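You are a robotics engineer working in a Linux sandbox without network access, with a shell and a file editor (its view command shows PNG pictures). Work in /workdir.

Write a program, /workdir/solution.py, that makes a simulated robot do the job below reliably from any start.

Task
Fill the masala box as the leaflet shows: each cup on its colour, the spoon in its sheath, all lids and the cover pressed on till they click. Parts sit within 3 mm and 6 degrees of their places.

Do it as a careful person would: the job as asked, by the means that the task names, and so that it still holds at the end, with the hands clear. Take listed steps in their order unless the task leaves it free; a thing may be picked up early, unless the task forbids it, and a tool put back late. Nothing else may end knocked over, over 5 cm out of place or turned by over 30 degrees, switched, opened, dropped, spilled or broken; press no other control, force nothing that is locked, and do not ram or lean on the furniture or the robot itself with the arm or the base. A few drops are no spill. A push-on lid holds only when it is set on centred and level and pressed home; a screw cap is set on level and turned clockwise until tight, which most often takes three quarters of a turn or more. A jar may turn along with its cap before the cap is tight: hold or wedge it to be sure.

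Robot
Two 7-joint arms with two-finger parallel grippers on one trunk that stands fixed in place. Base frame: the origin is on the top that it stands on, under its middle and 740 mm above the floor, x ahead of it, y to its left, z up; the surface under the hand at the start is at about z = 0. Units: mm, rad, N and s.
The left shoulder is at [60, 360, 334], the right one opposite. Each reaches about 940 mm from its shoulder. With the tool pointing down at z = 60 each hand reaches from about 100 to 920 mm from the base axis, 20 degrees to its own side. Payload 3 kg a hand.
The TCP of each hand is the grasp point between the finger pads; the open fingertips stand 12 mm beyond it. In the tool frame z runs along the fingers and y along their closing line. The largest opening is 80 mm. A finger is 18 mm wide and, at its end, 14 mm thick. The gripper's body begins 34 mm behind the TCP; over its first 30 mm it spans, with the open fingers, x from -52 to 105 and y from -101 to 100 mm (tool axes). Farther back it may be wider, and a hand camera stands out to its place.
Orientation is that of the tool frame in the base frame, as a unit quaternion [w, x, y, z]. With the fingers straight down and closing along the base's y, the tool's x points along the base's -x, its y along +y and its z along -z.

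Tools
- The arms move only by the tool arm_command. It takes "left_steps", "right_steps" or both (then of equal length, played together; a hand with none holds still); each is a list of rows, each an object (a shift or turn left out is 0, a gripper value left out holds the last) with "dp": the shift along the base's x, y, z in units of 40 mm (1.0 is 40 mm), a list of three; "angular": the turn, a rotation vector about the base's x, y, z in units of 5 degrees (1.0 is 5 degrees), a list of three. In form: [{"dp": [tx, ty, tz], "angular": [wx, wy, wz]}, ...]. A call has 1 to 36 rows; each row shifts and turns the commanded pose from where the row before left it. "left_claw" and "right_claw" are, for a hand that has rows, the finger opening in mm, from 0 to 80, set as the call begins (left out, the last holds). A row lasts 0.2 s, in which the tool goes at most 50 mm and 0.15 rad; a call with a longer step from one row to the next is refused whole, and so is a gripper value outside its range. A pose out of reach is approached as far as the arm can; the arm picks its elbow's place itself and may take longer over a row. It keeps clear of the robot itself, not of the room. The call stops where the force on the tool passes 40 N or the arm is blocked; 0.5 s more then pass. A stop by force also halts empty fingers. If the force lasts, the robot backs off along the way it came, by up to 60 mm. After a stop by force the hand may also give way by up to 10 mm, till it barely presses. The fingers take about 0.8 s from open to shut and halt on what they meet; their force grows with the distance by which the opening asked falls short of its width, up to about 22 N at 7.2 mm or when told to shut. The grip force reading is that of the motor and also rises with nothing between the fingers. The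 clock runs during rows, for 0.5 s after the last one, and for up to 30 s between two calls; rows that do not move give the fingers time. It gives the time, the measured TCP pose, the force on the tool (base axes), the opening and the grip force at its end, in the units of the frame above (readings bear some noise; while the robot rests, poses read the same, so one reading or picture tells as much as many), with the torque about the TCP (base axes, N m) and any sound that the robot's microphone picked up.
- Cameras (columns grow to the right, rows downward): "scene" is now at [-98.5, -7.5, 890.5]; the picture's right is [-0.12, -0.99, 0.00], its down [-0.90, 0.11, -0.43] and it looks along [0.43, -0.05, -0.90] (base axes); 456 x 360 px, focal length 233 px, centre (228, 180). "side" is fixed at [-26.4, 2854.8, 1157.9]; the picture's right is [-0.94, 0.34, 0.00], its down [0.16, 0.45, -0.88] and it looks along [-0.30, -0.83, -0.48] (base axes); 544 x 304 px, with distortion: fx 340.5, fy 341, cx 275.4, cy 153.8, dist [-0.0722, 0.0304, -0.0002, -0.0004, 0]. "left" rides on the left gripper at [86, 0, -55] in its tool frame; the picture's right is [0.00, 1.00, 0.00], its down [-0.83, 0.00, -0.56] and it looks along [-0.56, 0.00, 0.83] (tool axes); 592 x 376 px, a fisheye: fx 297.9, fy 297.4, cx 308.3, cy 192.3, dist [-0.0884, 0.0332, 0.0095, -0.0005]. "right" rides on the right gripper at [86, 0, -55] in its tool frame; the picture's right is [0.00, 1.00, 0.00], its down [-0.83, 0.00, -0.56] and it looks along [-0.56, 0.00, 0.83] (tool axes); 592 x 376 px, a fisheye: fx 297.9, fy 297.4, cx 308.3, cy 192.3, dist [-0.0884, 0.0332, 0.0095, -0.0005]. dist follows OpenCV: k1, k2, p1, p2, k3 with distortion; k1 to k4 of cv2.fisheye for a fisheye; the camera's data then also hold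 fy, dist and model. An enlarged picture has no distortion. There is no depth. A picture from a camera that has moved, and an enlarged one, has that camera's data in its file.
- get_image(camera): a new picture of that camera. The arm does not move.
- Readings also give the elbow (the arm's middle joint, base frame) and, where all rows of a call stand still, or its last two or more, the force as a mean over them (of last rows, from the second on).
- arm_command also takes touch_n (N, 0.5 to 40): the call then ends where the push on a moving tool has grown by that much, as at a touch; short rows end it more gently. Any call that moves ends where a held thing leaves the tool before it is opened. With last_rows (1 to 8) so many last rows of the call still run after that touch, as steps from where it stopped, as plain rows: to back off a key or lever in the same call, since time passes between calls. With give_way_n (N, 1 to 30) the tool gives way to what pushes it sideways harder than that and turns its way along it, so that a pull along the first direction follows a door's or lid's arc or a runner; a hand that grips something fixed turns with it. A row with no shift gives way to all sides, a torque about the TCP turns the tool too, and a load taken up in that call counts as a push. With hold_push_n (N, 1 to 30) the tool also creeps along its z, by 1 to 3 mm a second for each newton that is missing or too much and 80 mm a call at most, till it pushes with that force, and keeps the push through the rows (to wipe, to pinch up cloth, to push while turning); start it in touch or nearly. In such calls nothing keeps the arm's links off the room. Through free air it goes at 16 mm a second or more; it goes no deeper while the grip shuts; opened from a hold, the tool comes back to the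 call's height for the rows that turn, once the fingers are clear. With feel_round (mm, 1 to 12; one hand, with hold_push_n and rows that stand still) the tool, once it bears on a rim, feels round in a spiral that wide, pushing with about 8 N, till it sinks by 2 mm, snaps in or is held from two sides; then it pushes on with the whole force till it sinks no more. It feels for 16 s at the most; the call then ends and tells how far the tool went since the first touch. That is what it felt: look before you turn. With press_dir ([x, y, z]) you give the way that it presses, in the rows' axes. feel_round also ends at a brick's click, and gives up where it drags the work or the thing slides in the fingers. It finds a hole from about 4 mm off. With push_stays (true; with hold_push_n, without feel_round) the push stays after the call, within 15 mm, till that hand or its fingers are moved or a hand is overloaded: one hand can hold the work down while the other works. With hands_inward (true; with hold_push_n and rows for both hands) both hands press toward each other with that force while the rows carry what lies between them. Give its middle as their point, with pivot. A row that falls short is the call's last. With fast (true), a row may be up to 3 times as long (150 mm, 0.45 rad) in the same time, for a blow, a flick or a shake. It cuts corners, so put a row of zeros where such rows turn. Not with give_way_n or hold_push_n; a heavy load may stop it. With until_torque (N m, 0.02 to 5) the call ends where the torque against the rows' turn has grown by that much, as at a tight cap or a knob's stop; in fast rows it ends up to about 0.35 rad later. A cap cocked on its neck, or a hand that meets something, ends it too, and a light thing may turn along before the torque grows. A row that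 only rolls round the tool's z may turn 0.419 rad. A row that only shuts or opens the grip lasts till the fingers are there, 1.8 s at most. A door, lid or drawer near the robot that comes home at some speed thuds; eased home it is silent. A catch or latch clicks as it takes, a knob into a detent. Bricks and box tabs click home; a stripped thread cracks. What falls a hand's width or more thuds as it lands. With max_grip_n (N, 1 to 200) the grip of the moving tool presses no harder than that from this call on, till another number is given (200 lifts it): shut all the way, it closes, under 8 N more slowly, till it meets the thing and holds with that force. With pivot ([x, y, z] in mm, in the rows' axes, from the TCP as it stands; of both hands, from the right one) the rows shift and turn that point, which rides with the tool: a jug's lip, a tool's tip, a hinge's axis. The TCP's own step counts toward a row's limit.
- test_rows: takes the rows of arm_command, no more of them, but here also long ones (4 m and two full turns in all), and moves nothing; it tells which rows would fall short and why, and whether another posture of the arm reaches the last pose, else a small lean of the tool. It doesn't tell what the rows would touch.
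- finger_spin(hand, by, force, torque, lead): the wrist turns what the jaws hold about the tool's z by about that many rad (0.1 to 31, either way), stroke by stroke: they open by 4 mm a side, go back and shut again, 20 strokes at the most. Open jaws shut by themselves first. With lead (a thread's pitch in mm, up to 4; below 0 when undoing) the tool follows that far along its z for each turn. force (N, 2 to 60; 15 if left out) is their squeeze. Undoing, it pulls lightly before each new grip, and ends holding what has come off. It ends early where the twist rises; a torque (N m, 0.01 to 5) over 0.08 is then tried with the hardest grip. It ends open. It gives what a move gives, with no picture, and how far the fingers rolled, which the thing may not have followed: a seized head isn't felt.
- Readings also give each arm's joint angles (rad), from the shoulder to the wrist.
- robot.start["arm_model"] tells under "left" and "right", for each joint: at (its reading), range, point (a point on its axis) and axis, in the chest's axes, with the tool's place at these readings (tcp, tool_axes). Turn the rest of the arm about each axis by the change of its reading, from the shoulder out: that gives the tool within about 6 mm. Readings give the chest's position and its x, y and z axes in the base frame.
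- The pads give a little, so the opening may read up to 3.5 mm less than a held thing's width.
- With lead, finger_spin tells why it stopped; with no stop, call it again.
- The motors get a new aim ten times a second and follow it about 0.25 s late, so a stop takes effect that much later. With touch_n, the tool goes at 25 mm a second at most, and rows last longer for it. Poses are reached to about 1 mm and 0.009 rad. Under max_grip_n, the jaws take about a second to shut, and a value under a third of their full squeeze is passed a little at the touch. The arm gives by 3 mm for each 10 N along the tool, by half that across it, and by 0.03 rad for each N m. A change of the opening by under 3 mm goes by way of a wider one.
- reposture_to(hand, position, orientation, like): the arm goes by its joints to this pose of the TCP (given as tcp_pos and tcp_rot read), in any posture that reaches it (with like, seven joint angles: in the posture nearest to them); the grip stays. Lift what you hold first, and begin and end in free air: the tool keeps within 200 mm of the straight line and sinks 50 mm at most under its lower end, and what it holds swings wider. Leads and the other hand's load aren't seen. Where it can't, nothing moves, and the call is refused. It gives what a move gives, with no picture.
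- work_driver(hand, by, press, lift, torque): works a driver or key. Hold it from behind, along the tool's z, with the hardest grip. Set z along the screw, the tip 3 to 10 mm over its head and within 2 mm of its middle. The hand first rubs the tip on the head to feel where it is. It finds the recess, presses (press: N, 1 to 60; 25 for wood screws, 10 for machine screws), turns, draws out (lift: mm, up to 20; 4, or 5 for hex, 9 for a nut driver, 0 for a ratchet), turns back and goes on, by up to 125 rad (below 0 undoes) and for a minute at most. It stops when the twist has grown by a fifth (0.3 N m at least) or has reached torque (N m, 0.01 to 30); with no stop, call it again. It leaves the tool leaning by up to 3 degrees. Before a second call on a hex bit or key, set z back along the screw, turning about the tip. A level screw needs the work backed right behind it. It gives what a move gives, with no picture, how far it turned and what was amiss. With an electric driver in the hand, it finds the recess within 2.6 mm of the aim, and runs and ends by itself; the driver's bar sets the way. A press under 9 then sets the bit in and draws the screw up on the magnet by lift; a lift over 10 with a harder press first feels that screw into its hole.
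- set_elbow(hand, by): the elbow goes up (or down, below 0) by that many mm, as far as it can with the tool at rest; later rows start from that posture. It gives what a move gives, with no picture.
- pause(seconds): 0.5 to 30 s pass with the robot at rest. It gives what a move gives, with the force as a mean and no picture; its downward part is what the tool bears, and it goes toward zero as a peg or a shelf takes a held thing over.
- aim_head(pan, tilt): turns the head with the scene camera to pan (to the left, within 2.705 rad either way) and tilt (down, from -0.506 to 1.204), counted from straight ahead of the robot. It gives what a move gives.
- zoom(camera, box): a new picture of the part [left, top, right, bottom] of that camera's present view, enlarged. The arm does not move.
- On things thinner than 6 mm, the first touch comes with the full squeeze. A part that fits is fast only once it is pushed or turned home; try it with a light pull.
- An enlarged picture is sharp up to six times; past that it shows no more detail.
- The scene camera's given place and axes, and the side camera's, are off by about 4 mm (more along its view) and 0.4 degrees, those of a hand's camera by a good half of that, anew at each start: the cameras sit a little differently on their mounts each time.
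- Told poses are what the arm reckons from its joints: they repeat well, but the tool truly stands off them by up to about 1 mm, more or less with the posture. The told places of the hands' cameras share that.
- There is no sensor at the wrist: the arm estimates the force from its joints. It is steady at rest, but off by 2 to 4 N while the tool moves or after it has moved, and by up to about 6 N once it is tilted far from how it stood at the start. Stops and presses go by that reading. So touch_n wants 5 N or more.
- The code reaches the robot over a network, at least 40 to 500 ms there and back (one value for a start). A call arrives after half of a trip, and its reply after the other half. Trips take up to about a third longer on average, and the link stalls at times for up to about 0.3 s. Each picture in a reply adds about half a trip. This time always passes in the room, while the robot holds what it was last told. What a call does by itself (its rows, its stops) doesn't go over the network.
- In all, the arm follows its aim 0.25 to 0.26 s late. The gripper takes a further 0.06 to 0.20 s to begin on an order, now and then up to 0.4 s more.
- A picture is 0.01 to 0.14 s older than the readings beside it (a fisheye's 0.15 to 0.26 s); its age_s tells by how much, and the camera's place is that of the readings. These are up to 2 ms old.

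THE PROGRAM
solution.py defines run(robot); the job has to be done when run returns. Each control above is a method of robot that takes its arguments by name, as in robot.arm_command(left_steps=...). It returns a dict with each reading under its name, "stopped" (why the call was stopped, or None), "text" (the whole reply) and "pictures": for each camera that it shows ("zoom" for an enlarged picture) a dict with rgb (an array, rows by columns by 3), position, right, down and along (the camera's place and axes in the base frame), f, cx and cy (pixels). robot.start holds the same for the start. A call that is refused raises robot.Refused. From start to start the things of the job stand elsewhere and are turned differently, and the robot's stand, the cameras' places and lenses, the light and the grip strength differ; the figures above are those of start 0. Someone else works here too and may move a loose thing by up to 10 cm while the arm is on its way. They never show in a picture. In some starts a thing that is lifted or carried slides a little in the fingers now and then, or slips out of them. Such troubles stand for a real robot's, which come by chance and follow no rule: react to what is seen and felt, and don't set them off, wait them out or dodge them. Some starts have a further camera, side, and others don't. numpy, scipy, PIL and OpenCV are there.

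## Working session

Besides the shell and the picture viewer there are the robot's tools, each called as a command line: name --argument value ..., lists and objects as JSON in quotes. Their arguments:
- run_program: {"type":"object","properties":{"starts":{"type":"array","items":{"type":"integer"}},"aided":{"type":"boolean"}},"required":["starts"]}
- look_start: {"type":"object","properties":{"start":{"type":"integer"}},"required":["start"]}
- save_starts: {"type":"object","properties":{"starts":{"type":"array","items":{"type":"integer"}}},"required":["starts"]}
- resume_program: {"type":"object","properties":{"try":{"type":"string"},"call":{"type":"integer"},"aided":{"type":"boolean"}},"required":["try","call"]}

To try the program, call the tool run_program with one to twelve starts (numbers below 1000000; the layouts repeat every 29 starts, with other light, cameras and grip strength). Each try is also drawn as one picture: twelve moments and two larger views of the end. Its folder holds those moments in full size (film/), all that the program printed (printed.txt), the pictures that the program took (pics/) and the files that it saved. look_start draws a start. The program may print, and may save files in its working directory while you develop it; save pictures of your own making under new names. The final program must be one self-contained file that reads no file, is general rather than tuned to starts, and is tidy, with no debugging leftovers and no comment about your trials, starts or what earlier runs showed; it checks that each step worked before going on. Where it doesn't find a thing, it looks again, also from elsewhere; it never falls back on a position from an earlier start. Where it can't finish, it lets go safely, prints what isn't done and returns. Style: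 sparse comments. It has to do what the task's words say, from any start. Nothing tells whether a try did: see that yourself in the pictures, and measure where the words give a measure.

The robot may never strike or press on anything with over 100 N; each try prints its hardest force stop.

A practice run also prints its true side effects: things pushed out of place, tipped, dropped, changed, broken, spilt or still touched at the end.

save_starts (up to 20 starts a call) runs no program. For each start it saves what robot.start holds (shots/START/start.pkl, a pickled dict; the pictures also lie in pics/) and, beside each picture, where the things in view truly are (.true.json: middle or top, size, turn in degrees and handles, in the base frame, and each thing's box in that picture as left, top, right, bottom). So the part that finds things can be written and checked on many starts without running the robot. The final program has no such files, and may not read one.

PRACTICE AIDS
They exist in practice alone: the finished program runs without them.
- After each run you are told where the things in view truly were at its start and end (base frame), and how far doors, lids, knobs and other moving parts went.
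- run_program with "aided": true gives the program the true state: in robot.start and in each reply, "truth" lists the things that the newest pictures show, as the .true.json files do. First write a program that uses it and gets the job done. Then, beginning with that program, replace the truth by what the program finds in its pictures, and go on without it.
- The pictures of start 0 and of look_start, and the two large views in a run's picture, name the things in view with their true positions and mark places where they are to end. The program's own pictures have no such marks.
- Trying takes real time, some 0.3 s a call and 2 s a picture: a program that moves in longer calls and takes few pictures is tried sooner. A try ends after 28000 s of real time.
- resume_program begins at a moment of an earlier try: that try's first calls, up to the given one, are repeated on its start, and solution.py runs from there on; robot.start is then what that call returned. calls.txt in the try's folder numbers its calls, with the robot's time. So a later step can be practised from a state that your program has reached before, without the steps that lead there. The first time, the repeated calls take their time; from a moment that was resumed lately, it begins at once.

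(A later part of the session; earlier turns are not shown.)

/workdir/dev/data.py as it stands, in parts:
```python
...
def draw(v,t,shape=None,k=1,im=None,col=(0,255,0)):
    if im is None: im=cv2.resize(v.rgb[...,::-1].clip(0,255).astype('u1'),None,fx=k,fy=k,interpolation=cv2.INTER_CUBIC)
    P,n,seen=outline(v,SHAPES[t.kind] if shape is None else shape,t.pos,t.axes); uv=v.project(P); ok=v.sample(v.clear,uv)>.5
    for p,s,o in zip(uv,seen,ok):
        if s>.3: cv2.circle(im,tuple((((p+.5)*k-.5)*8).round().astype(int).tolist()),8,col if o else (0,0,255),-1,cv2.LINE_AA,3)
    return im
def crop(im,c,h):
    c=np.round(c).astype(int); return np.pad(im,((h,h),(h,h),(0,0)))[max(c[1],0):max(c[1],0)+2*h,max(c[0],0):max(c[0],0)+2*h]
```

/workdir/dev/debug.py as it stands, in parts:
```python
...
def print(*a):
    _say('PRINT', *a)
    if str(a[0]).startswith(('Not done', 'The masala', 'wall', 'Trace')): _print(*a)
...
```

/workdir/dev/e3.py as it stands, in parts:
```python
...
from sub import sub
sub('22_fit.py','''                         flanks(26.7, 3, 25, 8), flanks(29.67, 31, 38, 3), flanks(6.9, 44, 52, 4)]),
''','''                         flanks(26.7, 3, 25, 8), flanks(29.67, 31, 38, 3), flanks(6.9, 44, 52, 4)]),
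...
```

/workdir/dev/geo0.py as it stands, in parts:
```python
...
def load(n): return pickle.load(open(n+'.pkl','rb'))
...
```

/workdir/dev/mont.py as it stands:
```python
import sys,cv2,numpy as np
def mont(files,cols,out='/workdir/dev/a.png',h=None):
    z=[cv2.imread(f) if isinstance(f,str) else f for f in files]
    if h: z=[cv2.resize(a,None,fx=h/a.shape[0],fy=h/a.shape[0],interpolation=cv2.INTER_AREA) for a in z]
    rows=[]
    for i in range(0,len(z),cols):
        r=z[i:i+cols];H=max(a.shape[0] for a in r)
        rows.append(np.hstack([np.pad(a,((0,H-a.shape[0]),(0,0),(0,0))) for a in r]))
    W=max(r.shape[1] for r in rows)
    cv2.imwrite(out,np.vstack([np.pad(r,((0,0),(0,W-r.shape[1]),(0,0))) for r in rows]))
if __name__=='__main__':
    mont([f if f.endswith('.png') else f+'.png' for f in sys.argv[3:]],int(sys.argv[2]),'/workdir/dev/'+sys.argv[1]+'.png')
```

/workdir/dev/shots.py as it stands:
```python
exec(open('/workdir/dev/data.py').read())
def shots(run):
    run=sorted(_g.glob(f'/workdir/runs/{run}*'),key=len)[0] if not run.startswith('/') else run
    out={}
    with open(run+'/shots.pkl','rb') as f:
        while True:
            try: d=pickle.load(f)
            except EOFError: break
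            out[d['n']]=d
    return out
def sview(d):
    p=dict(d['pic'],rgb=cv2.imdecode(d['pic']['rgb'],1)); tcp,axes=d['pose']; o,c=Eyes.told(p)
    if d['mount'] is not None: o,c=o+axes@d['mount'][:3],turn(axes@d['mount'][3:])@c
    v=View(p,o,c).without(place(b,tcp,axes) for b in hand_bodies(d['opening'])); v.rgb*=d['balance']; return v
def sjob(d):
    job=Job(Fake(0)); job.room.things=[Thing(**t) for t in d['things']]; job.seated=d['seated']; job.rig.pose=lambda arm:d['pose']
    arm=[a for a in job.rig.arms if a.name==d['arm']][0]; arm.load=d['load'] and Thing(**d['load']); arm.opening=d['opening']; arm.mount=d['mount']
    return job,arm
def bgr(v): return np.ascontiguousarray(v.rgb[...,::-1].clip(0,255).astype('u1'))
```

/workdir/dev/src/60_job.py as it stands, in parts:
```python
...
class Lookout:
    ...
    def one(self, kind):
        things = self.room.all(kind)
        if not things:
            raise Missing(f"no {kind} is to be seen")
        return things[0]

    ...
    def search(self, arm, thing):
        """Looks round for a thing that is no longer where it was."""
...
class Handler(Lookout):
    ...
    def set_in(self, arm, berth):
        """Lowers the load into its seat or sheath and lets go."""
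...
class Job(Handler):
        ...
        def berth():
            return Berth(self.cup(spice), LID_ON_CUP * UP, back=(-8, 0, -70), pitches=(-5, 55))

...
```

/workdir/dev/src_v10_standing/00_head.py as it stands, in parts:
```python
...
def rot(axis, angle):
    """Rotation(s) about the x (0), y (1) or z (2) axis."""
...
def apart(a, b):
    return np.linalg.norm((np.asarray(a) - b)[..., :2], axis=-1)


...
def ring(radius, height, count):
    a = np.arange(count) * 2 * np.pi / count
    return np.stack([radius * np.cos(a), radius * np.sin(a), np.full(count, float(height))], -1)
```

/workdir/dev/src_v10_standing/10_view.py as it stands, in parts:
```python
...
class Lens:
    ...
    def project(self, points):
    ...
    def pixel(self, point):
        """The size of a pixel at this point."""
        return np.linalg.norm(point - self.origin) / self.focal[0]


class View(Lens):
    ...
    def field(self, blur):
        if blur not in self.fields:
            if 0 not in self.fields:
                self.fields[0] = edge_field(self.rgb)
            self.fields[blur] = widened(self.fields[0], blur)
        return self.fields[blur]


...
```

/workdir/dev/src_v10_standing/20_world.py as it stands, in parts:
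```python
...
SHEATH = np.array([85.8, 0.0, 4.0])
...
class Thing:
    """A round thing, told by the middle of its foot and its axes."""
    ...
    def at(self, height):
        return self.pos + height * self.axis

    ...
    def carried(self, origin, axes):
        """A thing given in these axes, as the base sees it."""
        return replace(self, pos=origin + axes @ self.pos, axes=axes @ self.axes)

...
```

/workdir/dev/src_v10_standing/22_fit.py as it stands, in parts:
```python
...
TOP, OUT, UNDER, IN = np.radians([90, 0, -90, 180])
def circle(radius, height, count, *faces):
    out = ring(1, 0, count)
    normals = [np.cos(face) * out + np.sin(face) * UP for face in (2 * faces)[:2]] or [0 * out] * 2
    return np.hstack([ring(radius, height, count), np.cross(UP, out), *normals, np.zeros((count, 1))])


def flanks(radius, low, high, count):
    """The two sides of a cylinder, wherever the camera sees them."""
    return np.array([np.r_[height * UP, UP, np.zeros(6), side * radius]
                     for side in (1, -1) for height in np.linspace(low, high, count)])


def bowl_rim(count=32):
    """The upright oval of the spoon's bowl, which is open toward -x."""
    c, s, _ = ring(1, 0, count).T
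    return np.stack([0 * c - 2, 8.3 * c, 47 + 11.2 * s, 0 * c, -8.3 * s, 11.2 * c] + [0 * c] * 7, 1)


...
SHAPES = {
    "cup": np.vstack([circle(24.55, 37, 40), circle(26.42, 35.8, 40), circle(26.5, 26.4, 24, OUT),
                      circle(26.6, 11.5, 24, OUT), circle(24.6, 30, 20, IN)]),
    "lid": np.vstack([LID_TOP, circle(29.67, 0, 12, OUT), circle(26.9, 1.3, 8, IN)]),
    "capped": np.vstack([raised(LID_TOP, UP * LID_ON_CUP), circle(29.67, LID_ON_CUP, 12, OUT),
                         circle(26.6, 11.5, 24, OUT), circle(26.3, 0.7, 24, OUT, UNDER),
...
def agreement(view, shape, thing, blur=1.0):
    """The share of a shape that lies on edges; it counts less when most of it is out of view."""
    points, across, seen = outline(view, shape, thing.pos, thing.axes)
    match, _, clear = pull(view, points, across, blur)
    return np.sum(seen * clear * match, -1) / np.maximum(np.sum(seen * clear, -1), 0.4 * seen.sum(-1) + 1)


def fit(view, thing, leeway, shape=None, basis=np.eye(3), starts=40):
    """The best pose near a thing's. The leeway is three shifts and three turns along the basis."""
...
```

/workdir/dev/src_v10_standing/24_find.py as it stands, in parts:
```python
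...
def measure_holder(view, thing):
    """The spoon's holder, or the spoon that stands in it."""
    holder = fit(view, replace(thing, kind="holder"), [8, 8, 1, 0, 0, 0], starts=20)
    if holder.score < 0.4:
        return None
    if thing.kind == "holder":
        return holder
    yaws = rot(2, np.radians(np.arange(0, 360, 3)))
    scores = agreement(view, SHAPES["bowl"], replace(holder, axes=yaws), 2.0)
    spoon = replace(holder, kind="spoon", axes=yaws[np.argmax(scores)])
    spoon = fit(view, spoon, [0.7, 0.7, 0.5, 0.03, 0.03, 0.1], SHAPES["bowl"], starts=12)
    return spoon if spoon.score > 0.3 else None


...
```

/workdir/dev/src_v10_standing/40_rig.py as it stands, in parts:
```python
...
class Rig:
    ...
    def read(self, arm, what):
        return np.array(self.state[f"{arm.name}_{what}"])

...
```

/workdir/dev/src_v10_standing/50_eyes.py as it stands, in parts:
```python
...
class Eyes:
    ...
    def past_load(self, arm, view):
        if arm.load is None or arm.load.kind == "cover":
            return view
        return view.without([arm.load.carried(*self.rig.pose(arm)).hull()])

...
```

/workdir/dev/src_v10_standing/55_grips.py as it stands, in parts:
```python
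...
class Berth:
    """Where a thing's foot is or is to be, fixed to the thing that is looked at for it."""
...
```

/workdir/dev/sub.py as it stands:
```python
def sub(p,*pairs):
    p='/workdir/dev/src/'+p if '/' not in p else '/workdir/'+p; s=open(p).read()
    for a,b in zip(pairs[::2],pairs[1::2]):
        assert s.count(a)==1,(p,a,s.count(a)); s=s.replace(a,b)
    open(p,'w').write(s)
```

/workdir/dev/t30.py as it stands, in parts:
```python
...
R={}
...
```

```bash
cd /workdir; cat dev/data.py | head -30; ls -d runs/*/shots.pkl | sed -e 's/runs.//' -e 's/_.*//' | uniq -c | tr '\n' ' '; df -h . | tail -1
cat > dev/t75.py <<'E'
exec(open('/workdir/dev/shots.py').read())
import re
out=[]
for f in sorted(_g.glob('/workdir/runs/*/shots.pkl')):
    run=f[:-10]; log=open(run+'/log.txt').read()
    m=re.search(r'\[ *(\d+) +\d+\] +measure -> <spoon.*\n.*lower -> .*\n\[ *(\d+) +\d+\] +grip -> 1[56].*\n.*set_in.*\n(?:.*REFUSED.*\n)*\[ *(\d+) +\d+\] +measure_load',log)
    if not m: continue
    y=re.search(r'lower -> .* yaw (-?\d+)',log[m.start():])
    ms=re.search(r'measure -> <spoon \[([^]]*)\] t([\d.]+) y(-?[\d.]+)',log[m.start():])
    sits=re.search(r'\[ *(\d+) +\d+\] sits -> True <spoon',log)
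    try: S=shots(run)
    except Exception as e: print(run,e); continue
    a,b=int(m[1]),int(m[3])
    if a in S and b in S:
        out.append(dict(run=run[14:],holder=S[a],load=S[b],yaw=float(ms[3]),sits=S.get(int(sits[1])) if sits else None))
    del S
pickle.dump(out,open('/workdir/dev/spoonyaw.pkl','wb')); print(len(out)); print([(o['run'],o['yaw']) for o in out])
E
python dev/t75.py
```

```text
exec(open('/workdir/dev/core.py').read())
RUNS=sorted(_g.glob('/workdir/runs/01[12]_start*'))
def dset(r): return pickle.load(open(r+'/data.pkl','rb'))
def mkview(d):
    p=d['pic']; v=View(p,np.array(p['position']),np.array([p['right'],p['down'],p['along']]).T).without([place(b,*d['pose']) for b in hand_bodies(d['opening'])])
    if v.fisheye is not None:
        c=np.median(v.colour(place(np.array([(11,s*(d['opening']/2+y),z) for s in (1,-1) for y in np.linspace(13,20,5) for z in np.linspace(-16,-24,5)],float),*d['pose'])),0); v.rgb*=c.mean()/c
    return v
def full_truth(D):
    seen={}
    for T in [d['truth'] for d in D]+[all_truth(D[0]['layout'])]:
        for t in T or []:
            if not any(u['name']==t['name'] and np.linalg.norm(np.subtract(u['centre'],t['centre']))<8 for u in seen.values()): seen[len(seen)]=t
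    return list(seen.values())
sys.path.insert(0,'/workdir/dev')
from mont import mont
def draw(v,t,shape=None,k=1,im=None,col=(0,255,0)):
    if im is None: im=cv2.resize(v.rgb[...,::-1].clip(0,255).astype('u1'),None,fx=k,fy=k,interpolation=cv2.INTER_CUBIC)
    P,n,seen=outline(v,SHAPES[t.kind] if shape is None else shape,t.pos,t.axes); uv=v.project(P); ok=v.sample(v.clear,uv)>.5
    for p,s,o in zip(uv,seen,ok):
        if s>.3: cv2.circle(im,tuple((((p+.5)*k-.5)*8).round().astype(int).tolist()),8,col if o else (0,0,255),-1,cv2.LINE_AA,3)
    return im
def crop(im,c,h):
    c=np.round(c).astype(int); return np.pad(im,((h,h),(h,h),(0,0)))[max(c[1],0):max(c[1],0)+2*h,max(c[0],0):max(c[0],0)+2*h]
     12 014      10 016      12 017      12 019      12 020      12 021       4 028      10 032       8 033      12 034       8 035      12 036 /dev/vda        252G   19G   63G  23% /
100
[('014_start0', 0.1), ('014_start1', 1.2), ('014_start11', 0.0), ('014_start14', 0.2), ('014_start15', 1.0), ('014_start2', -0.3), ('014_start22', 0.6), ('014_start27', 0.1), ('014_start3', 1.0), ('014_start4', 0.1), ('014_start7', 0.6), ('014_start9', 0.7), ('016_start1', 0.5), ('016_start10', 0.4), ('016_start14', 0.3), ('016_start2', -0.8), ('016_start27', 0.5), ('016_start3', 0.9), ('016_start5', 0.2), ('016_start6', 0.5), ('016_start8', 0.6), ('016_start9', 0.7), ('017_start12', 0.5), ('017_start13', 0.1), ('017_start16', 0.1), ('017_start17', -0.3), ('017_start18', 0.4), ('017_start19', -0.1), ('017_start20', -0.5), ('017_start21', 0.2), ('017_start23', 0.7), ('017_start24', 0.1), ('017_start25', -0.1), ('017_start26', 0.0), ('019_start20', -0.3), ('019_start26', -0.0), ('019_start292', 0.4), ('019_start293', 0.2), ('019_start294', 0.6), ('019_start295', 0.5), ('019_start296', 0.9), ('019_start302',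 0.1), ('019_start307', -0.2), ('019_start314', 0.7), ('019_start317', -0.6), ('019_start318', 0.1), ('020_start401', -0.0), ('020_start402', 0.1), ('020_start404', 0.2), ('020_start405', 0.8), ('020_start406', 0.4), ('020_start408', 0.4), ('020_start410', 0.1), ('020_start411', 0.3), ('020_start412', 0.4), ('021_start1001', 1.3), ('021_start1002', 0.3), ('021_start1003', -0.6), ('021_start1004', 0.5), ('021_start1005', 0.1), ('021_start1006', -0.6), ('021_start1007', 0.2), ('021_start1008', -1.1), ('021_start1009', -0.3), ('021_start1010', -2.7), ('021_start1011', 0.2), ('021_start1012', 0.0), ('028_start2004', 1.9), ('028_start2007', 0.4), ('028_start2008', -0.1), ('028_start2009', 1.0), ('032_start503', -0.2), ('032_start505', -2.2), ('032_start510', -0.3), ('033_start506', 0.4), ('033_start512', -2.1), ('034_start3001', 0.4), ('034_start3002', -0.5), ('034_start3004', -4.0), ('034_start3005', 0.1), ('034_start3006', 0.1), ('034_start3007', -0.5), ('034_start3008', 0.2), ('034_start3009', -0.4), ('034_start3010', -0.5), ('034_start3011', 0.4), ('034_start3012', -0.5), ('035_start501', -170.3), ('036_start3003', 0.3), ('036_start4001', 0.8), ('036_start4002', 0.3), ('036_start4003', 0.4), ('036_start4004', 0.3), ('036_start4005', 3.8), ('036_start4006', 0.4), ('036_start4007', 0.2), ('036_start4008', -0.8), ('036_start4009', 0.6), ('036_start4010', 2.0), ('036_start4011', -0.6)]
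```

```bash
cd /workdir; cat dev/core.py dev/mont.py; cat > dev/t76.py <<'E'
exec(open('/workdir/dev/shots.py').read())
D=pickle.load(open('/workdir/dev/spoonyaw.pkl','rb'))
D={d['run']:d for d in D}
ims=[]
for r in ['036_start4005','034_start3004','021_start1010','036_start4010','036_start4002','036_start4004']:
    d=D[r]['holder']; v=sview(d); job,arm=sjob(d); sp=job.one('spoon')
    f=measure_holder(v,sp); print(r,np.degrees(np.arctan2(f.axes[1,0],f.axes[0,0])),f.score,np.degrees(f.tilt),v.pixel(f.pos),v.rgb.shape, v.origin-f.pos)
    c=v.project(f.at(47)); k=3
    ims.append(crop(cv2.resize(bgr(v),None,fx=k,fy=k,interpolation=cv2.INTER_CUBIC),c*k,200))
    ims.append(crop(draw(v,f,SHAPES['bowl'],k),c*k,200))
cv2.imwrite('dev/a.png',np.vstack([np.hstack(ims[i:i+4]) for i in (0,4,8)]))
E
python dev/t76.py
```

```text
import glob as _g, pickle, time, os, sys
for _f in sorted(_g.glob('/workdir/dev/src/*.py')): exec(compile(open(_f).read(),_f,'exec'))
np.set_printoptions(precision=2,suppress=True,linewidth=160)
def truth_things(T):
    out=[]
    for t in T:
        k={'masala box':'box','cup lid':'lid','spice spoon':'spoon','window cover':'cover'}.get(t['name'],'cup' if t['name'].endswith(' cup') else None)
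        if k: out.append(Thing(k,np.array(t['centre'])-[0,0,SIZE[k][1]/2],axes=rot(2,np.radians(t['yaw']+90)),spice=t['name'].split()[0] if k=='cup' else None))
    return out
def all_truth(s):
    import json
    seen={}
    for f in _g.glob(f'/workdir/shots/{s%29}/pics/*.true.json'):
        for t in json.load(open(f))['things']: seen[(t['name'],tuple(t['centre']))]=t
    return list(seen.values())
OFFS={s:0 for s in (0,7,11,20,23)}; OFFS.update({s:-200 for s in (2,6,10,14,15,18,22,24,25)}); OFFS[27]=-150
def truth_room(s):
    o=OFFS.get(s%29,-100); dx=-50 if s%29==27 else 0
    return Room(truth_things(all_truth(s)),800+dx,-720+o,(545+dx,-255+o,165+o))
class Fake:
    Refused=RuntimeError
    def __init__(s,n): s.start=pickle.load(open(f'/workdir/shots/{n}/start.pkl','rb'))
def which_start(robot):
    p=np.array(robot.start['left_tcp_pos'])
    box=[t for t in robot.start['truth'] if t['name']=='salt cup'][0]['centre']
    return min(range(29),key=lambda s:np.linalg.norm(np.array([t for t in all_truth(s) if t['name']=='salt cup'][0]['centre'])-box))
def extra(s): return [l for l in s['text'].split('\n') if not l.startswith(('left_','right_','chest','head','time','left j','right j'))]
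def park(rig,arm):
    p=np.array([380,560,380.]) if arm.name=='left' else np.array([390,-470,400.])
    rig.travel(arm,rig.postures(arm,[Approach(tool_down(0),p,p)],nearness=0)[0][2])
def keep(name,r,cam,rig=None):
    p=r['pictures'][cam]
    cv2.imwrite(name+'.png',p['rgb'][...,::-1])
    pickle.dump(dict(pic=p,truth=r.get('truth'),state=rig and {k:v for k,v in rig.state.items() if k!='pictures'}),open(name+'.pkl','wb'))
    return p
import sys,cv2,numpy as np
def mont(files,cols,out='/workdir/dev/a.png',h=None):
    z=[cv2.imread(f) if isinstance(f,str) else f for f in files]
    if h: z=[cv2.resize(a,None,fx=h/a.shape[0],fy=h/a.shape[0],interpolation=cv2.INTER_AREA) for a in z]
    rows=[]
    for i in range(0,len(z),cols):
        r=z[i:i+cols];H=max(a.shape[0] for a in r)
        rows.append(np.hstack([np.pad(a,((0,H-a.shape[0]),(0,0),(0,0))) for a in r]))
    W=max(r.shape[1] for r in rows)
    cv2.imwrite(out,np.vstack([np.pad(r,((0,0),(0,W-r.shape[1]),(0,0))) for r in rows]))
if __name__=='__main__':
    mont([f if f.endswith('.png') else f+'.png' for f in sys.argv[3:]],int(sys.argv[2]),'/workdir/dev/'+sys.argv[1]+'.png')
036_start4005 3.472537779705433 0.5716704415624569 1.7127785172131573 0.16413690757051602 (592, 592, 3) [-118.26   -0.27  191.82]
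034_start3004 1.328866059194789 0.5751554326567009 0.4226382020553162 0.1559666116861194 (592, 592, 3) [-110.05   -2.35  183.67]
021_start1010 0.6007410869374241 0.4683540862832206 0.13490931321929148 0.15669687831837364 (592, 592, 3) [-110.     -1.21  184.88]
036_start4010 1.8524112223051796 0.5407018187579961 1.2483487706172147 0.1583921210075534 (592, 592, 3) [-113.14   -0.89  185.7 ]
036_start4002 -1.2374093540111601 0.5151627189641066 1.6273211177946119 0.15699264413602898 (592, 592, 3) [-114.51    0.5   182.6 ]
036_start4004 0.26539963499835384 0.5780427148075162 0.3021547022104958 0.15442802996983823 (592, 592, 3) [-108.7     3.65  182.52]
```

View /workdir/dev/a.png

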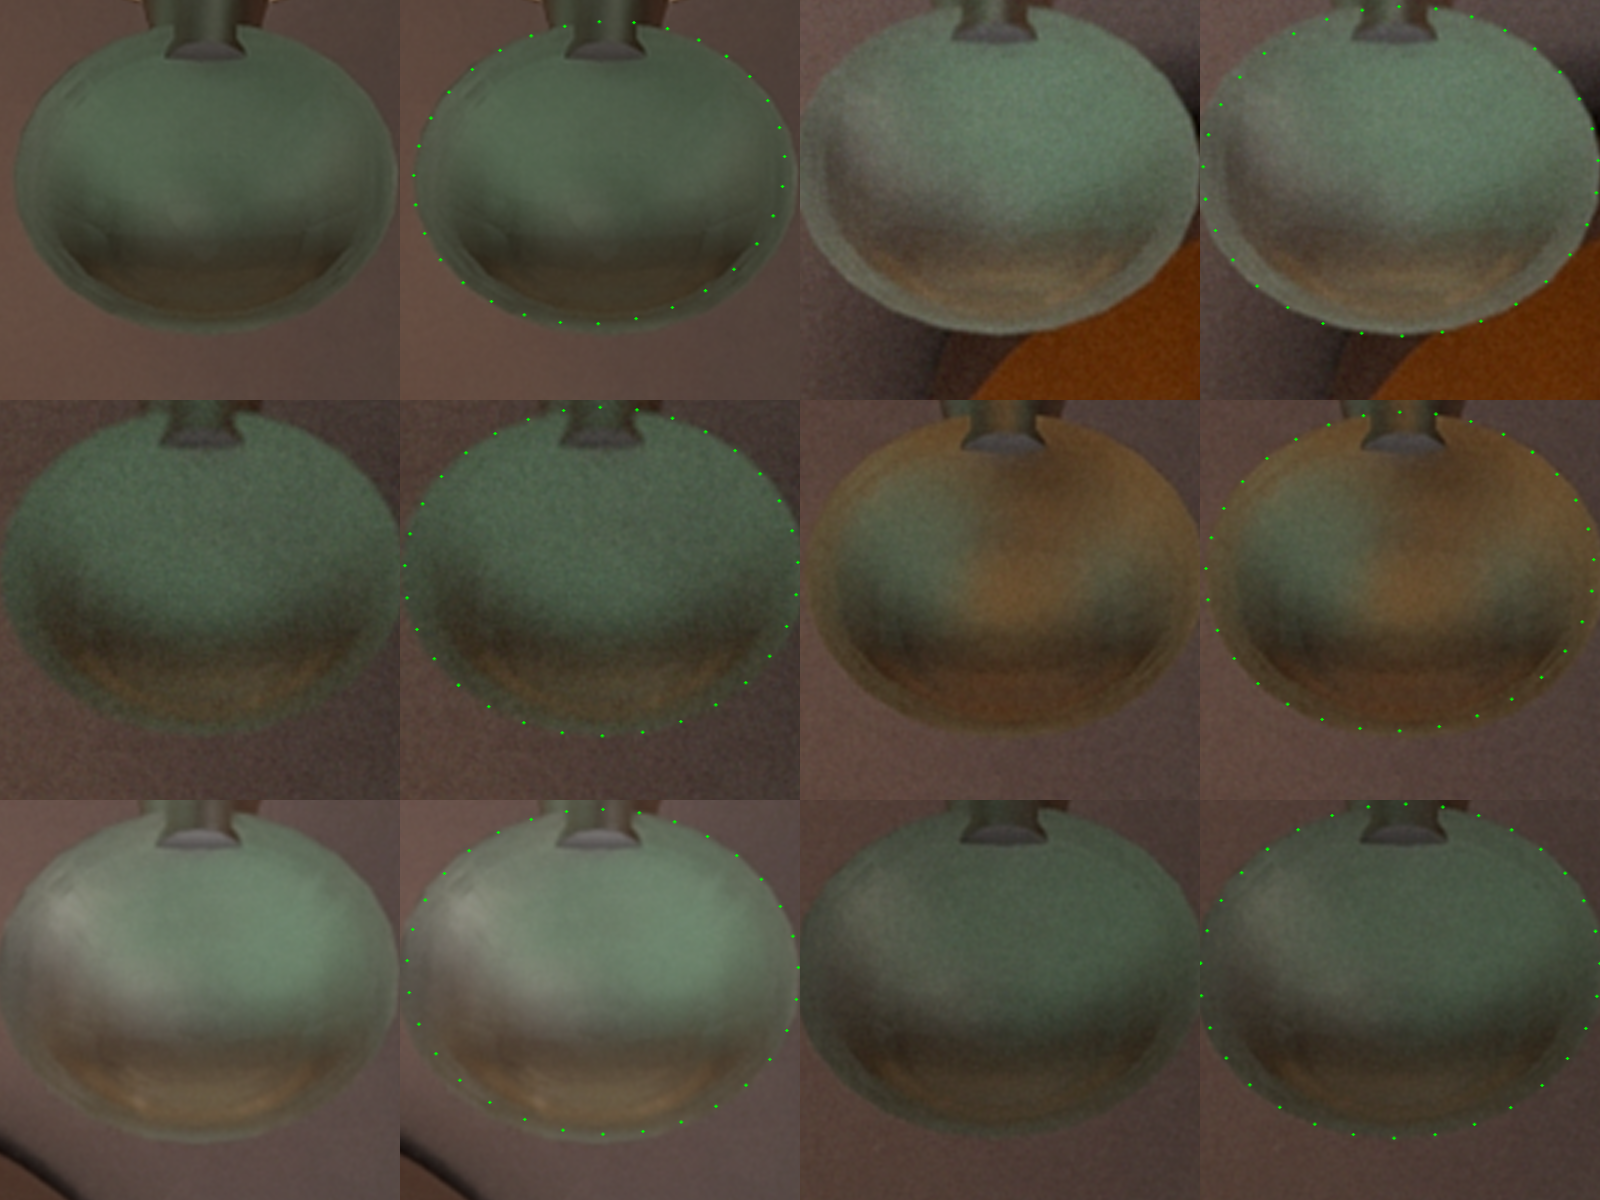

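```bash
cd /workdir; cat > dev/t77.py <<'E'
exec(open('/workdir/dev/shots.py').read())
D=[d for d in pickle.load(open('/workdir/dev/spoonyaw.pkl','rb')) if abs(d['yaw'])<20]
V=[]
for d in D:
    v=sview(d['holder']); job,arm=sjob(d['holder']); sp=job.one('spoon')
    h=fit(v, replace(sp, kind="holder"), [8, 8, 1, 0, 0, 0], starts=20)
    v.fields={0:v.fields[0]}; v.rgb=None
    V.append((v,h))
def rim(a,b,x=-2,z=47,count=32):
    c, s, _ = ring(1, 0, count).T
    return np.stack([0 * c + x, a * c, z + b * s, 0 * c, -a * s, b * c] + [0 * c] * 7, 1)
def trial(shape,lee,starts=12):
    Y,S,P=[],[],[]
    for v,h in V:
        yaws = rot(2, np.radians(np.arange(0, 360, 3)))
        sc = agreement(v, shape, replace(h, axes=yaws), 2.0)
        f=fit(v,replace(h,kind='spoon',axes=yaws[np.argmax(sc)]),lee,shape,starts=starts)
        Y.append(np.degrees(np.arctan2(f.axes[1,0],f.axes[0,0]))); S.append(f.score); P.append(f.pos-h.pos)
        v.fields={0:v.fields[0]}
    Y=np.array(Y); return f'yaw med {np.median(Y):.2f} rms {np.sqrt(np.mean(Y**2)):.2f} top {np.sort(np.abs(Y))[-4:]} score {np.mean(S):.3f} min {min(S):.2f} dpos {np.median(P,0)}'
print('now',trial(rim(8.3,11.2),[0.7,0.7,0.5,0.03,0.03,0.1]))
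print('upright',trial(rim(8.3,11.2),[0.7,0.7,0.5,0,0,0.1]))
for a,b in ((8.3,11.5),(8.45,11.5),(8.45,11.8),(8.3,11.8),(8.6,11.8)):
    print(a,b,trial(rim(a,b),[0.7,0.7,0.5,0,0,0.1]),flush=True)
print('64',trial(rim(8.4,11.5,count=64),[0.7,0.7,0.5,0,0,0.1],24))
E
time python dev/t77.py
```

```text
now yaw med 0.17 rms 0.94 top [2.19 3.08 3.1  4.67] score 0.565 min 0.43 dpos [-0.02  0.04  0.15]
upright yaw med 0.12 rms 0.54 top [1.03 1.17 1.38 2.12] score 0.553 min 0.41 dpos [-0.18  0.03  0.11]
8.3 11.5 yaw med -0.07 rms 0.84 top [1.73 2.2  2.86 5.12] score 0.449 min 0.31 dpos [-0.09  0.02 -0.09]
8.45 11.5 yaw med -0.30 rms 1.33 top [ 1.77  1.77  2.15 11.42] score 0.505 min 0.31 dpos [ 0.03  0.01 -0.18]
8.45 11.8 yaw med -0.20 rms 0.85 top [1.85 2.03 2.57 3.29] score 0.427 min 0.33 dpos [-0.31 -0.01 -0.16]
8.3 11.8 yaw med -0.27 rms 1.30 top [2.71 2.85 3.53 3.71] score 0.375 min 0.30 dpos [-0.32  0.01 -0.11]
8.6 11.8 yaw med 0.07 rms 1.69 top [3.23 3.39 3.4  3.47] score 0.432 min 0.33 dpos [-0.32  0.01 -0.23]
64 yaw med -0.18 rms 0.77 top [1.16 1.51 2.24 5.59] score 0.489 min 0.32 dpos [-0.    0.01 -0.17]
real	0m41.396s
user	0m35.451s
sys	0m0.975s
```

```bash
cd /workdir; sed -i '/^print(.now/,$d' dev/t77.py; cat >> dev/t77.py <<'E'
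if __name__=='__main__':
  for a,b in ((8.3,11.2),(8.3,11.0),(8.4,11.0),(8.4,11.2),(8.2,11.0),(8.4,11.1),(8.5,11.1)):
    print(a,b,trial(rim(a,b,count=64),[0.7,0.7,0.5,0,0,0.1],24),flush=True)
E
time python dev/t77.py
```

```text
8.3 11.2 yaw med 0.13 rms 0.48 top [0.82 0.93 1.04 2.12] score 0.554 min 0.42 dpos [-0.27  0.02  0.22]
8.3 11.0 yaw med 0.46 rms 1.07 top [2.31 2.36 2.45 3.  ] score 0.555 min 0.41 dpos [-0.48  0.01  0.48]
8.4 11.0 yaw med 0.11 rms 0.50 top [0.97 0.99 1.1  2.12] score 0.640 min 0.46 dpos [-0.48  0.01  0.53]
8.4 11.2 yaw med -0.02 rms 0.64 top [0.78 0.95 0.98 5.12] score 0.623 min 0.36 dpos [-0.17  0.02  0.12]
8.2 11.0 yaw med 0.52 rms 2.27 top [4.16 4.16 4.38 4.59] score 0.506 min 0.40 dpos [-0.21  0.11  0.07]
8.4 11.1 yaw med 0.05 rms 0.78 top [0.8  0.81 0.91 6.77] score 0.645 min 0.39 dpos [-0.34  0.02  0.32]
8.5 11.1 yaw med -0.03 rms 0.70 top [0.73 0.8  0.98 6.02] score 0.690 min 0.35 dpos [-0.09  0.02  0.01]
real	0m48.889s
user	0m38.026s
sys	0m1.034s
```

```bash
cd /workdir; sed -i '/^if __name__/,$d' dev/t77.py; cat > dev/t78.py <<'E'
exec(open('/workdir/dev/t77.py').read())
for a,b in ((8.5,11.0),(8.55,11.05),(8.6,11.0),(8.6,11.1)):
    print(a,b,trial(rim(a,b,count=64),[0.7,0.7,0.5,0,0,0.1],24),flush=True)
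shape=rim(8.5,11.05,count=64); R=[]
for d,(v,h) in zip(D,V):
    yaws = rot(2, np.radians(np.arange(0, 360, 3)))
    sc = agreement(v, shape, replace(h, axes=yaws), 2.0)
    f=fit(v,replace(h,kind='spoon',axes=yaws[np.argmax(sc)]),[0.7,0.7,0.5,0,0,0.1],shape,starts=24)
    R.append((abs(np.degrees(np.arctan2(f.axes[1,0],f.axes[0,0]))),d,f,3*np.argmax(sc),h)); v.fields={0:v.fields[0]}
R.sort(key=lambda r:-r[0]); ims=[]
for y,d,f,y0,h in R[:2]:
    print(d['run'],y,f.score,y0,f.pos,h.pos,h.score); v=sview(d['holder']); c=v.project(f.at(40)); k=2
    ims+=[crop(cv2.resize(bgr(v),None,fx=k,fy=k,interpolation=cv2.INTER_CUBIC),c*k,200),crop(draw(v,f,shape,k),c*k,200)]
cv2.imwrite('dev/a.png',np.hstack(ims))
E
time python dev/t78.py
```

```text
8.5 11.0 yaw med -0.06 rms 0.72 top [0.81 0.88 2.12 5.95] score 0.689 min 0.39 dpos [-0.24  0.02  0.21]
8.55 11.05 yaw med -0.05 rms 0.61 top [0.74 0.8  0.82 5.12] score 0.697 min 0.34 dpos [-0.01  0.02 -0.08]
8.6 11.0 yaw med -0.06 rms 0.84 top [0.72 0.83 2.12 7.42] score 0.683 min 0.36 dpos [ 0.08  0.02 -0.18]
8.6 11.1 yaw med -0.11 rms 0.65 top [0.78 0.84 2.12 5.12] score 0.686 min 0.35 dpos [ 0.22  0.01 -0.36]
033_start512 8.259903701716002 0.3421257175421958 348 [251.58  25.11  11.78] [252.4   24.27  12.23] 0.7206241192406886
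036_start4008 0.8320113382346631 0.6486069379424062 0 [251.89 -54.89  11.74] [252.   -54.93  11.79] 0.66497371199925
real	0m39.239s
user	0m33.505s
sys	0m1.069s
```

View /workdir/dev/a.png

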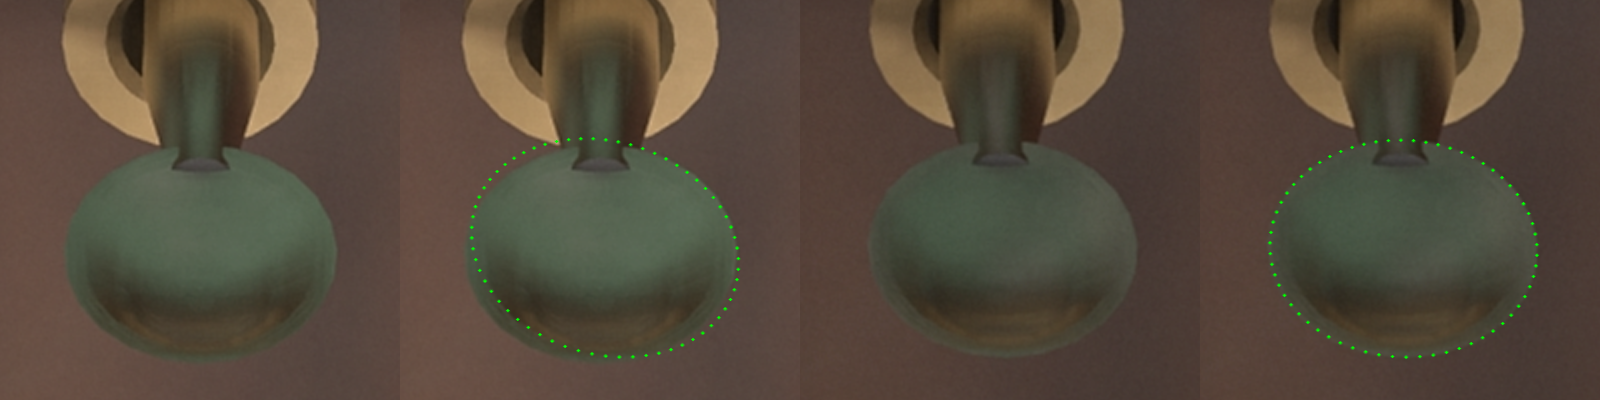

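```bash
cd /workdir; cat > dev/t79.py <<'E'
exec(open('/workdir/dev/t77.py').read())
for lee in ([2,2,0.5,0,0,0.2],[2,2,0.3,0,0,0.3]):
    print(lee,trial(rim(8.55,11.05,count=64),lee,32),flush=True)
L=[]
for d in D:
    v=sview(d['load']); job,arm=sjob(d['load']); v.field(1.0); v.fields={0:v.fields[0]}; v.rgb=None
    L.append((v,arm.load,d['load']['pose'],d['yaw']))
def inhand(shape,lee):
    E,S,P,A=[],[],[],[]
    for v,load,(tcp,axes),yaw in L:
        t=load.carried(tcp,axes); f=fit(v,t,np.array(lee),shape,axes,24)
        rel=Rotation.from_matrix(t.axes.T@f.axes).as_rotvec(degrees=True)
        E.append(rel[2]+yaw); S.append(f.score); P.append((f.pos-t.pos)@axes); A.append(rel[:2]); v.fields={0:v.fields[0]}
    E=np.array(E);P=np.array(P);A=np.array(A)
    return f'yawerr med {np.median(E):.2f} rms {np.sqrt(np.mean(E**2)):.2f} top {np.sort(np.abs(E))[-4:]} score {np.mean(S):.3f} min {min(S):.2f} dpos {np.median(P,0)} sd {P.std(0)} rot {np.median(A,0)} sd {A.std(0)}'
old=np.vstack([bowl_rim(), flanks(4, 1, 25, 13), circle(3.9, 0.3, 48, OUT)])
new=np.vstack([rim(8.55,11.05,count=64), flanks(4, 1, 25, 13), circle(3.9, 0.3, 48, OUT)])
print('old',inhand(old,[3, 2, 1.5, 0.05, 0.1, 0.05]))
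print('new',inhand(new,[3, 2, 1.5, 0.05, 0.1, 0.05]))
print('new tight',inhand(new,[3, 2, 1.5, 0.05, 0.1, 0.005]))
print('old tight',inhand(old,[3, 2, 1.5, 0.05, 0.1, 0.005]))
ims=[]
for d in [d for d in D if d['run'] in ('036_start3003','036_start4008','036_start4004')]:
    v=sview(d['load']); job,arm=sjob(d['load']); tcp,axes=d['load']['pose']; t=arm.load.carried(tcp,axes); f=fit(v,t,np.array([3, 2, 1.5, 0.05, 0.1, 0.005]),new,axes,24)
    c=v.project(f.at(35)); k=2; ims.append(np.vstack([crop(cv2.resize(bgr(v),None,fx=k,fy=k,interpolation=cv2.INTER_CUBIC),c*k,220),crop(draw(v,f,new,k),c*k,220)]))
cv2.imwrite('dev/a.png',np.hstack(ims))
E
time python dev/t79.py
```

```text
[2, 2, 0.5, 0, 0, 0.2] yaw med -0.02 rms 0.33 top [0.7  0.73 0.75 0.81] score 0.701 min 0.53 dpos [-0.01  0.01 -0.09]
[2, 2, 0.3, 0, 0, 0.3] yaw med -0.02 rms 0.32 top [0.72 0.72 0.76 0.8 ] score 0.699 min 0.53 dpos [-0.04  0.01 -0.04]
old yawerr med 0.16 rms 0.76 top [1.83 2.07 3.13 3.19] score 0.645 min 0.32 dpos [-0.32  0.15 -0.27] sd [0.82 0.88 0.28] rot [ 0.14 -0.83] sd [1.06 0.86]
new yawerr med 0.23 rms 0.68 top [1.55 2.09 2.48 2.57] score 0.640 min 0.41 dpos [-0.3   0.19 -0.23] sd [0.83 0.92 0.32] rot [ 0.09 -0.64] sd [1.13 0.85]
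new tight yawerr med 0.21 rms 0.89 top [2.33 2.46 3.8  3.84] score 0.639 min 0.41 dpos [-0.3   0.17 -0.24] sd [0.85 0.88 0.33] rot [ 0.13 -0.65] sd [1.07 0.89]
old tight yawerr med 0.21 rms 0.89 top [2.36 2.47 3.79 3.88] score 0.644 min 0.31 dpos [-0.33  0.21 -0.26] sd [0.84 0.89 0.27] rot [ 0.16 -0.8 ] sd [1.09 0.9 ]
real	1m4.394s
user	0m53.543s
sys	0m2.366s
```

View /workdir/dev/a.png

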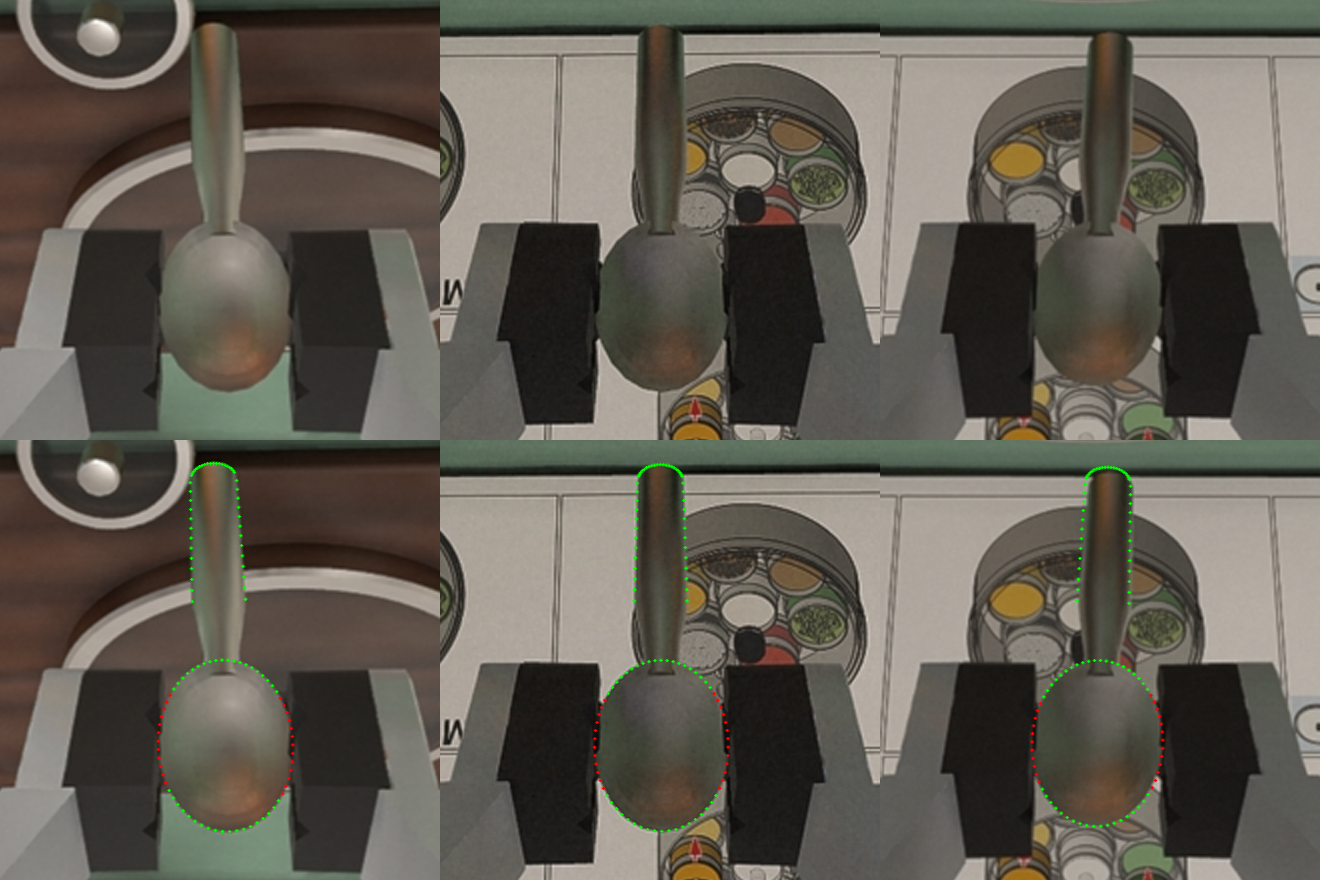

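```bash
cd /workdir; cat > dev/t80.py <<'E'
exec(open('/workdir/dev/shots.py').read())
D=[d for d in pickle.load(open('/workdir/dev/spoonyaw.pkl','rb')) if abs(d['yaw'])<20 and d['sits']]
S=[];Y=[];H=[]
for d in D:
    v=sview(d['sits']); job,arm=sjob(d['sits']); box=job.one('box'); berth=Berth(box,SHEATH,32)
    job.eyes.close=lambda arm,p:v
    t=Thing('spoon',berth.foot,box.axes.copy()); ok=job.sits(arm,t,berth); S.append((t.score,ok))
    v=sview(d['holder']); job,arm=sjob(d['holder']); f=measure_holder(v,job.one('spoon')); Y.append(np.degrees(np.arctan2(f.axes[1,0],f.axes[0,0]))); H.append(f.score)
S=np.array(S); print(len(S),S[:,1].sum(),np.sort(S[:,0])[:6],S[:,0].mean(),np.sort(np.abs(Y))[-4:],min(H))
E
python dev/t80.py
cat > dev/e8.py <<'E'
import sys; sys.path.insert(0,'/workdir/dev')
from sub import sub
sub('22_fit.py','def bowl_rim(count=32):','def bowl_rim(count=64):',
'8.3 * c, 47 + 11.2 * s, 0 * c, -8.3 * s, 11.2 * c]','8.55 * c, 47 + 11.05 * s, 0 * c, -8.55 * s, 11.05 * c]')
sub('24_find.py','[0.7, 0.7, 0.5, 0.03, 0.03, 0.1], SHAPES["bowl"], starts=12)','[2, 2, 0.4, 0, 0, 0.25], SHAPES["bowl"], starts=32)')
E
python dev/e8.py; python dev/t80.py; cat dev/t73.py | head -30; python dev/t73.py 2>&1 | tail -12
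```

```text
87 87.0 [0.42 0.45 0.46 0.48 0.49 0.5 ] 0.6216886749791178 [3.1  3.18 3.19 3.78] 0.49539734299124605
87 87.0 [0.36 0.43 0.45 0.46 0.49 0.49] 0.6167388208550395 [0.71 0.72 0.74 0.81] 0.5519315172637302
exec(open('/workdir/dev/shots.py').read())
C=pickle.load(open('/workdir/dev/spoons.pkl','rb')); T=[];J=[]; t0=time.time()
for r,n,d,c,floor in C:
    v=unexplained(sview(d),[Thing(**t) for t in d['things'] if not t['fallen']])
    f=max(any_way_up(v,'spoon',floor+np.r_[RANDOM.uniform(-10,10,2),0]),key=lambda t:t.score)
    if c is None: J.append(f.score)
    else: T.append(f'{f.score:.2f}/{apart(f.at(29),c):.0f}')
print('true',' '.join(T)); print('junk',np.sort(J)[::-1].round(2)); print((time.time()-t0)/len(C))
true 0.57/1 0.57/1 0.48/1 0.49/2 0.53/2 0.68/3 0.55/4 0.48/1 0.54/1 0.42/2 0.56/1 0.35/6 0.30/3 0.29/4 0.42/2 0.44/1 0.46/0 0.41/1 0.56/2 0.51/2 0.49/3 0.51/2 0.46/1 0.47/2 0.46/1 0.43/3 0.40/2 0.45/2 0.40/1 0.42/1 0.50/1 0.53/1 0.34/1 0.36/0 0.35/1 0.42/2 0.39/1 0.33/0 0.43/1 0.43/1 0.44/0 0.37/2 0.40/1
junk [0.24 0.23 0.21 0.2  0.15 0.12 0.08 0.08 0.07 0.05 0.03 0.   0.   0.   0.   0.   0.   0.   0.   0.   0.   0.   0.   0.   0.   0.   0.   0.   0.   0.   0.
 0.   0.   0.   0.   0.   0.   0.   0.   0.   0.   0.   0.   0.  ]
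1.48883641725299
```

```bash
cd /workdir; cat > dev/t81.py <<'E'
exec(open('/workdir/dev/shots.py').read())
D=[d for d in pickle.load(open('/workdir/dev/spoonyaw.pkl','rb')) if abs(d['yaw'])<20 and d['sits']]
S=[];J=[]
for d in D:
    v=sview(d['sits']); job,arm=sjob(d['sits']); box=job.one('box'); foot=Berth(box,SHEATH,32).foot
    t=Thing('spoon',foot,box.axes.copy())
    r=[fit(v,t,[5, 5, 0.3, 0.12, 0.12, 0.1],SHAPES['bowl']) for _ in range(3)]
    S.append([f.score for f in r]+[max(apart(f.at(40),foot) for f in r),max(f.tilt for f in r)])
    v=sview(d['load']); job,arm=sjob(d['load']); v=job.eyes.past_load(arm,v)
    J.append(fit(v,t,[5, 5, 0.3, 0.12, 0.12, 0.1],SHAPES['bowl']).score)
S=np.array(S); i=np.argsort(S[:,:3].min(1))[:6]; print(S[i]); print([D[k]['run'] for k in i]); print(np.sort(S[:,3])[-5:],np.sort(S[:,4])[-8:]); print(np.sort(J)[::-1][:12])
E
python dev/t81.py
```

```text
[[0.36 0.36 0.36 2.24 0.1 ]
 [0.45 0.45 0.41 0.65 0.15]
 [0.43 0.43 0.43 0.92 0.03]
 [0.46 0.46 0.46 0.78 0.03]
 [0.5  0.49 0.48 1.28 0.02]
 [0.48 0.48 0.48 1.17 0.01]]
['016_start27', '032_start505', '021_start1008', '021_start1012', '019_start317', '019_start318']
[1.71 1.72 1.89 2.24 2.55] [0.03 0.03 0.04 0.04 0.05 0.05 0.1  0.15]
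[0.34 0.33 0.28 0.27 0.26 0.26 0.25 0.25 0.25 0.25 0.24 0.24]
```

```bash
cd /workdir; cat > dev/t82.py <<'E'
exec(open('/workdir/dev/shots.py').read())
D={d['run']:d for d in pickle.load(open('/workdir/dev/spoonyaw.pkl','rb'))}
ims=[]
for r in ('016_start27', '032_start505', '021_start1008'):
    d=D[r]; v=sview(d['sits']); job,arm=sjob(d['sits']); box=job.one('box'); foot=Berth(box,SHEATH,32).foot
    t=Thing('spoon',foot,box.axes.copy()); f=fit(v,t,[5, 5, 0.3, 0.12, 0.12, 0.1],SHAPES['bowl']); print(v.pixel(foot),f.tilt,f.score)
    c=v.project(f.at(40)); k=4; ims.append(np.vstack([crop(cv2.resize(bgr(v),None,fx=k,fy=k,interpolation=cv2.INTER_CUBIC),c*k,170),crop(draw(v,f,SHAPES['bowl'],k),c*k,170)]))
cv2.imwrite('dev/a.png',np.hstack(ims))
E
python dev/t82.py
```

```text
0.5637722328000424 0.10788233994787248 0.36090552588793795
0.7381034016999679 0.017332572470681866 0.4524907871968814
0.7281932072083497 0.015393257065723098 0.4314136412925248
```

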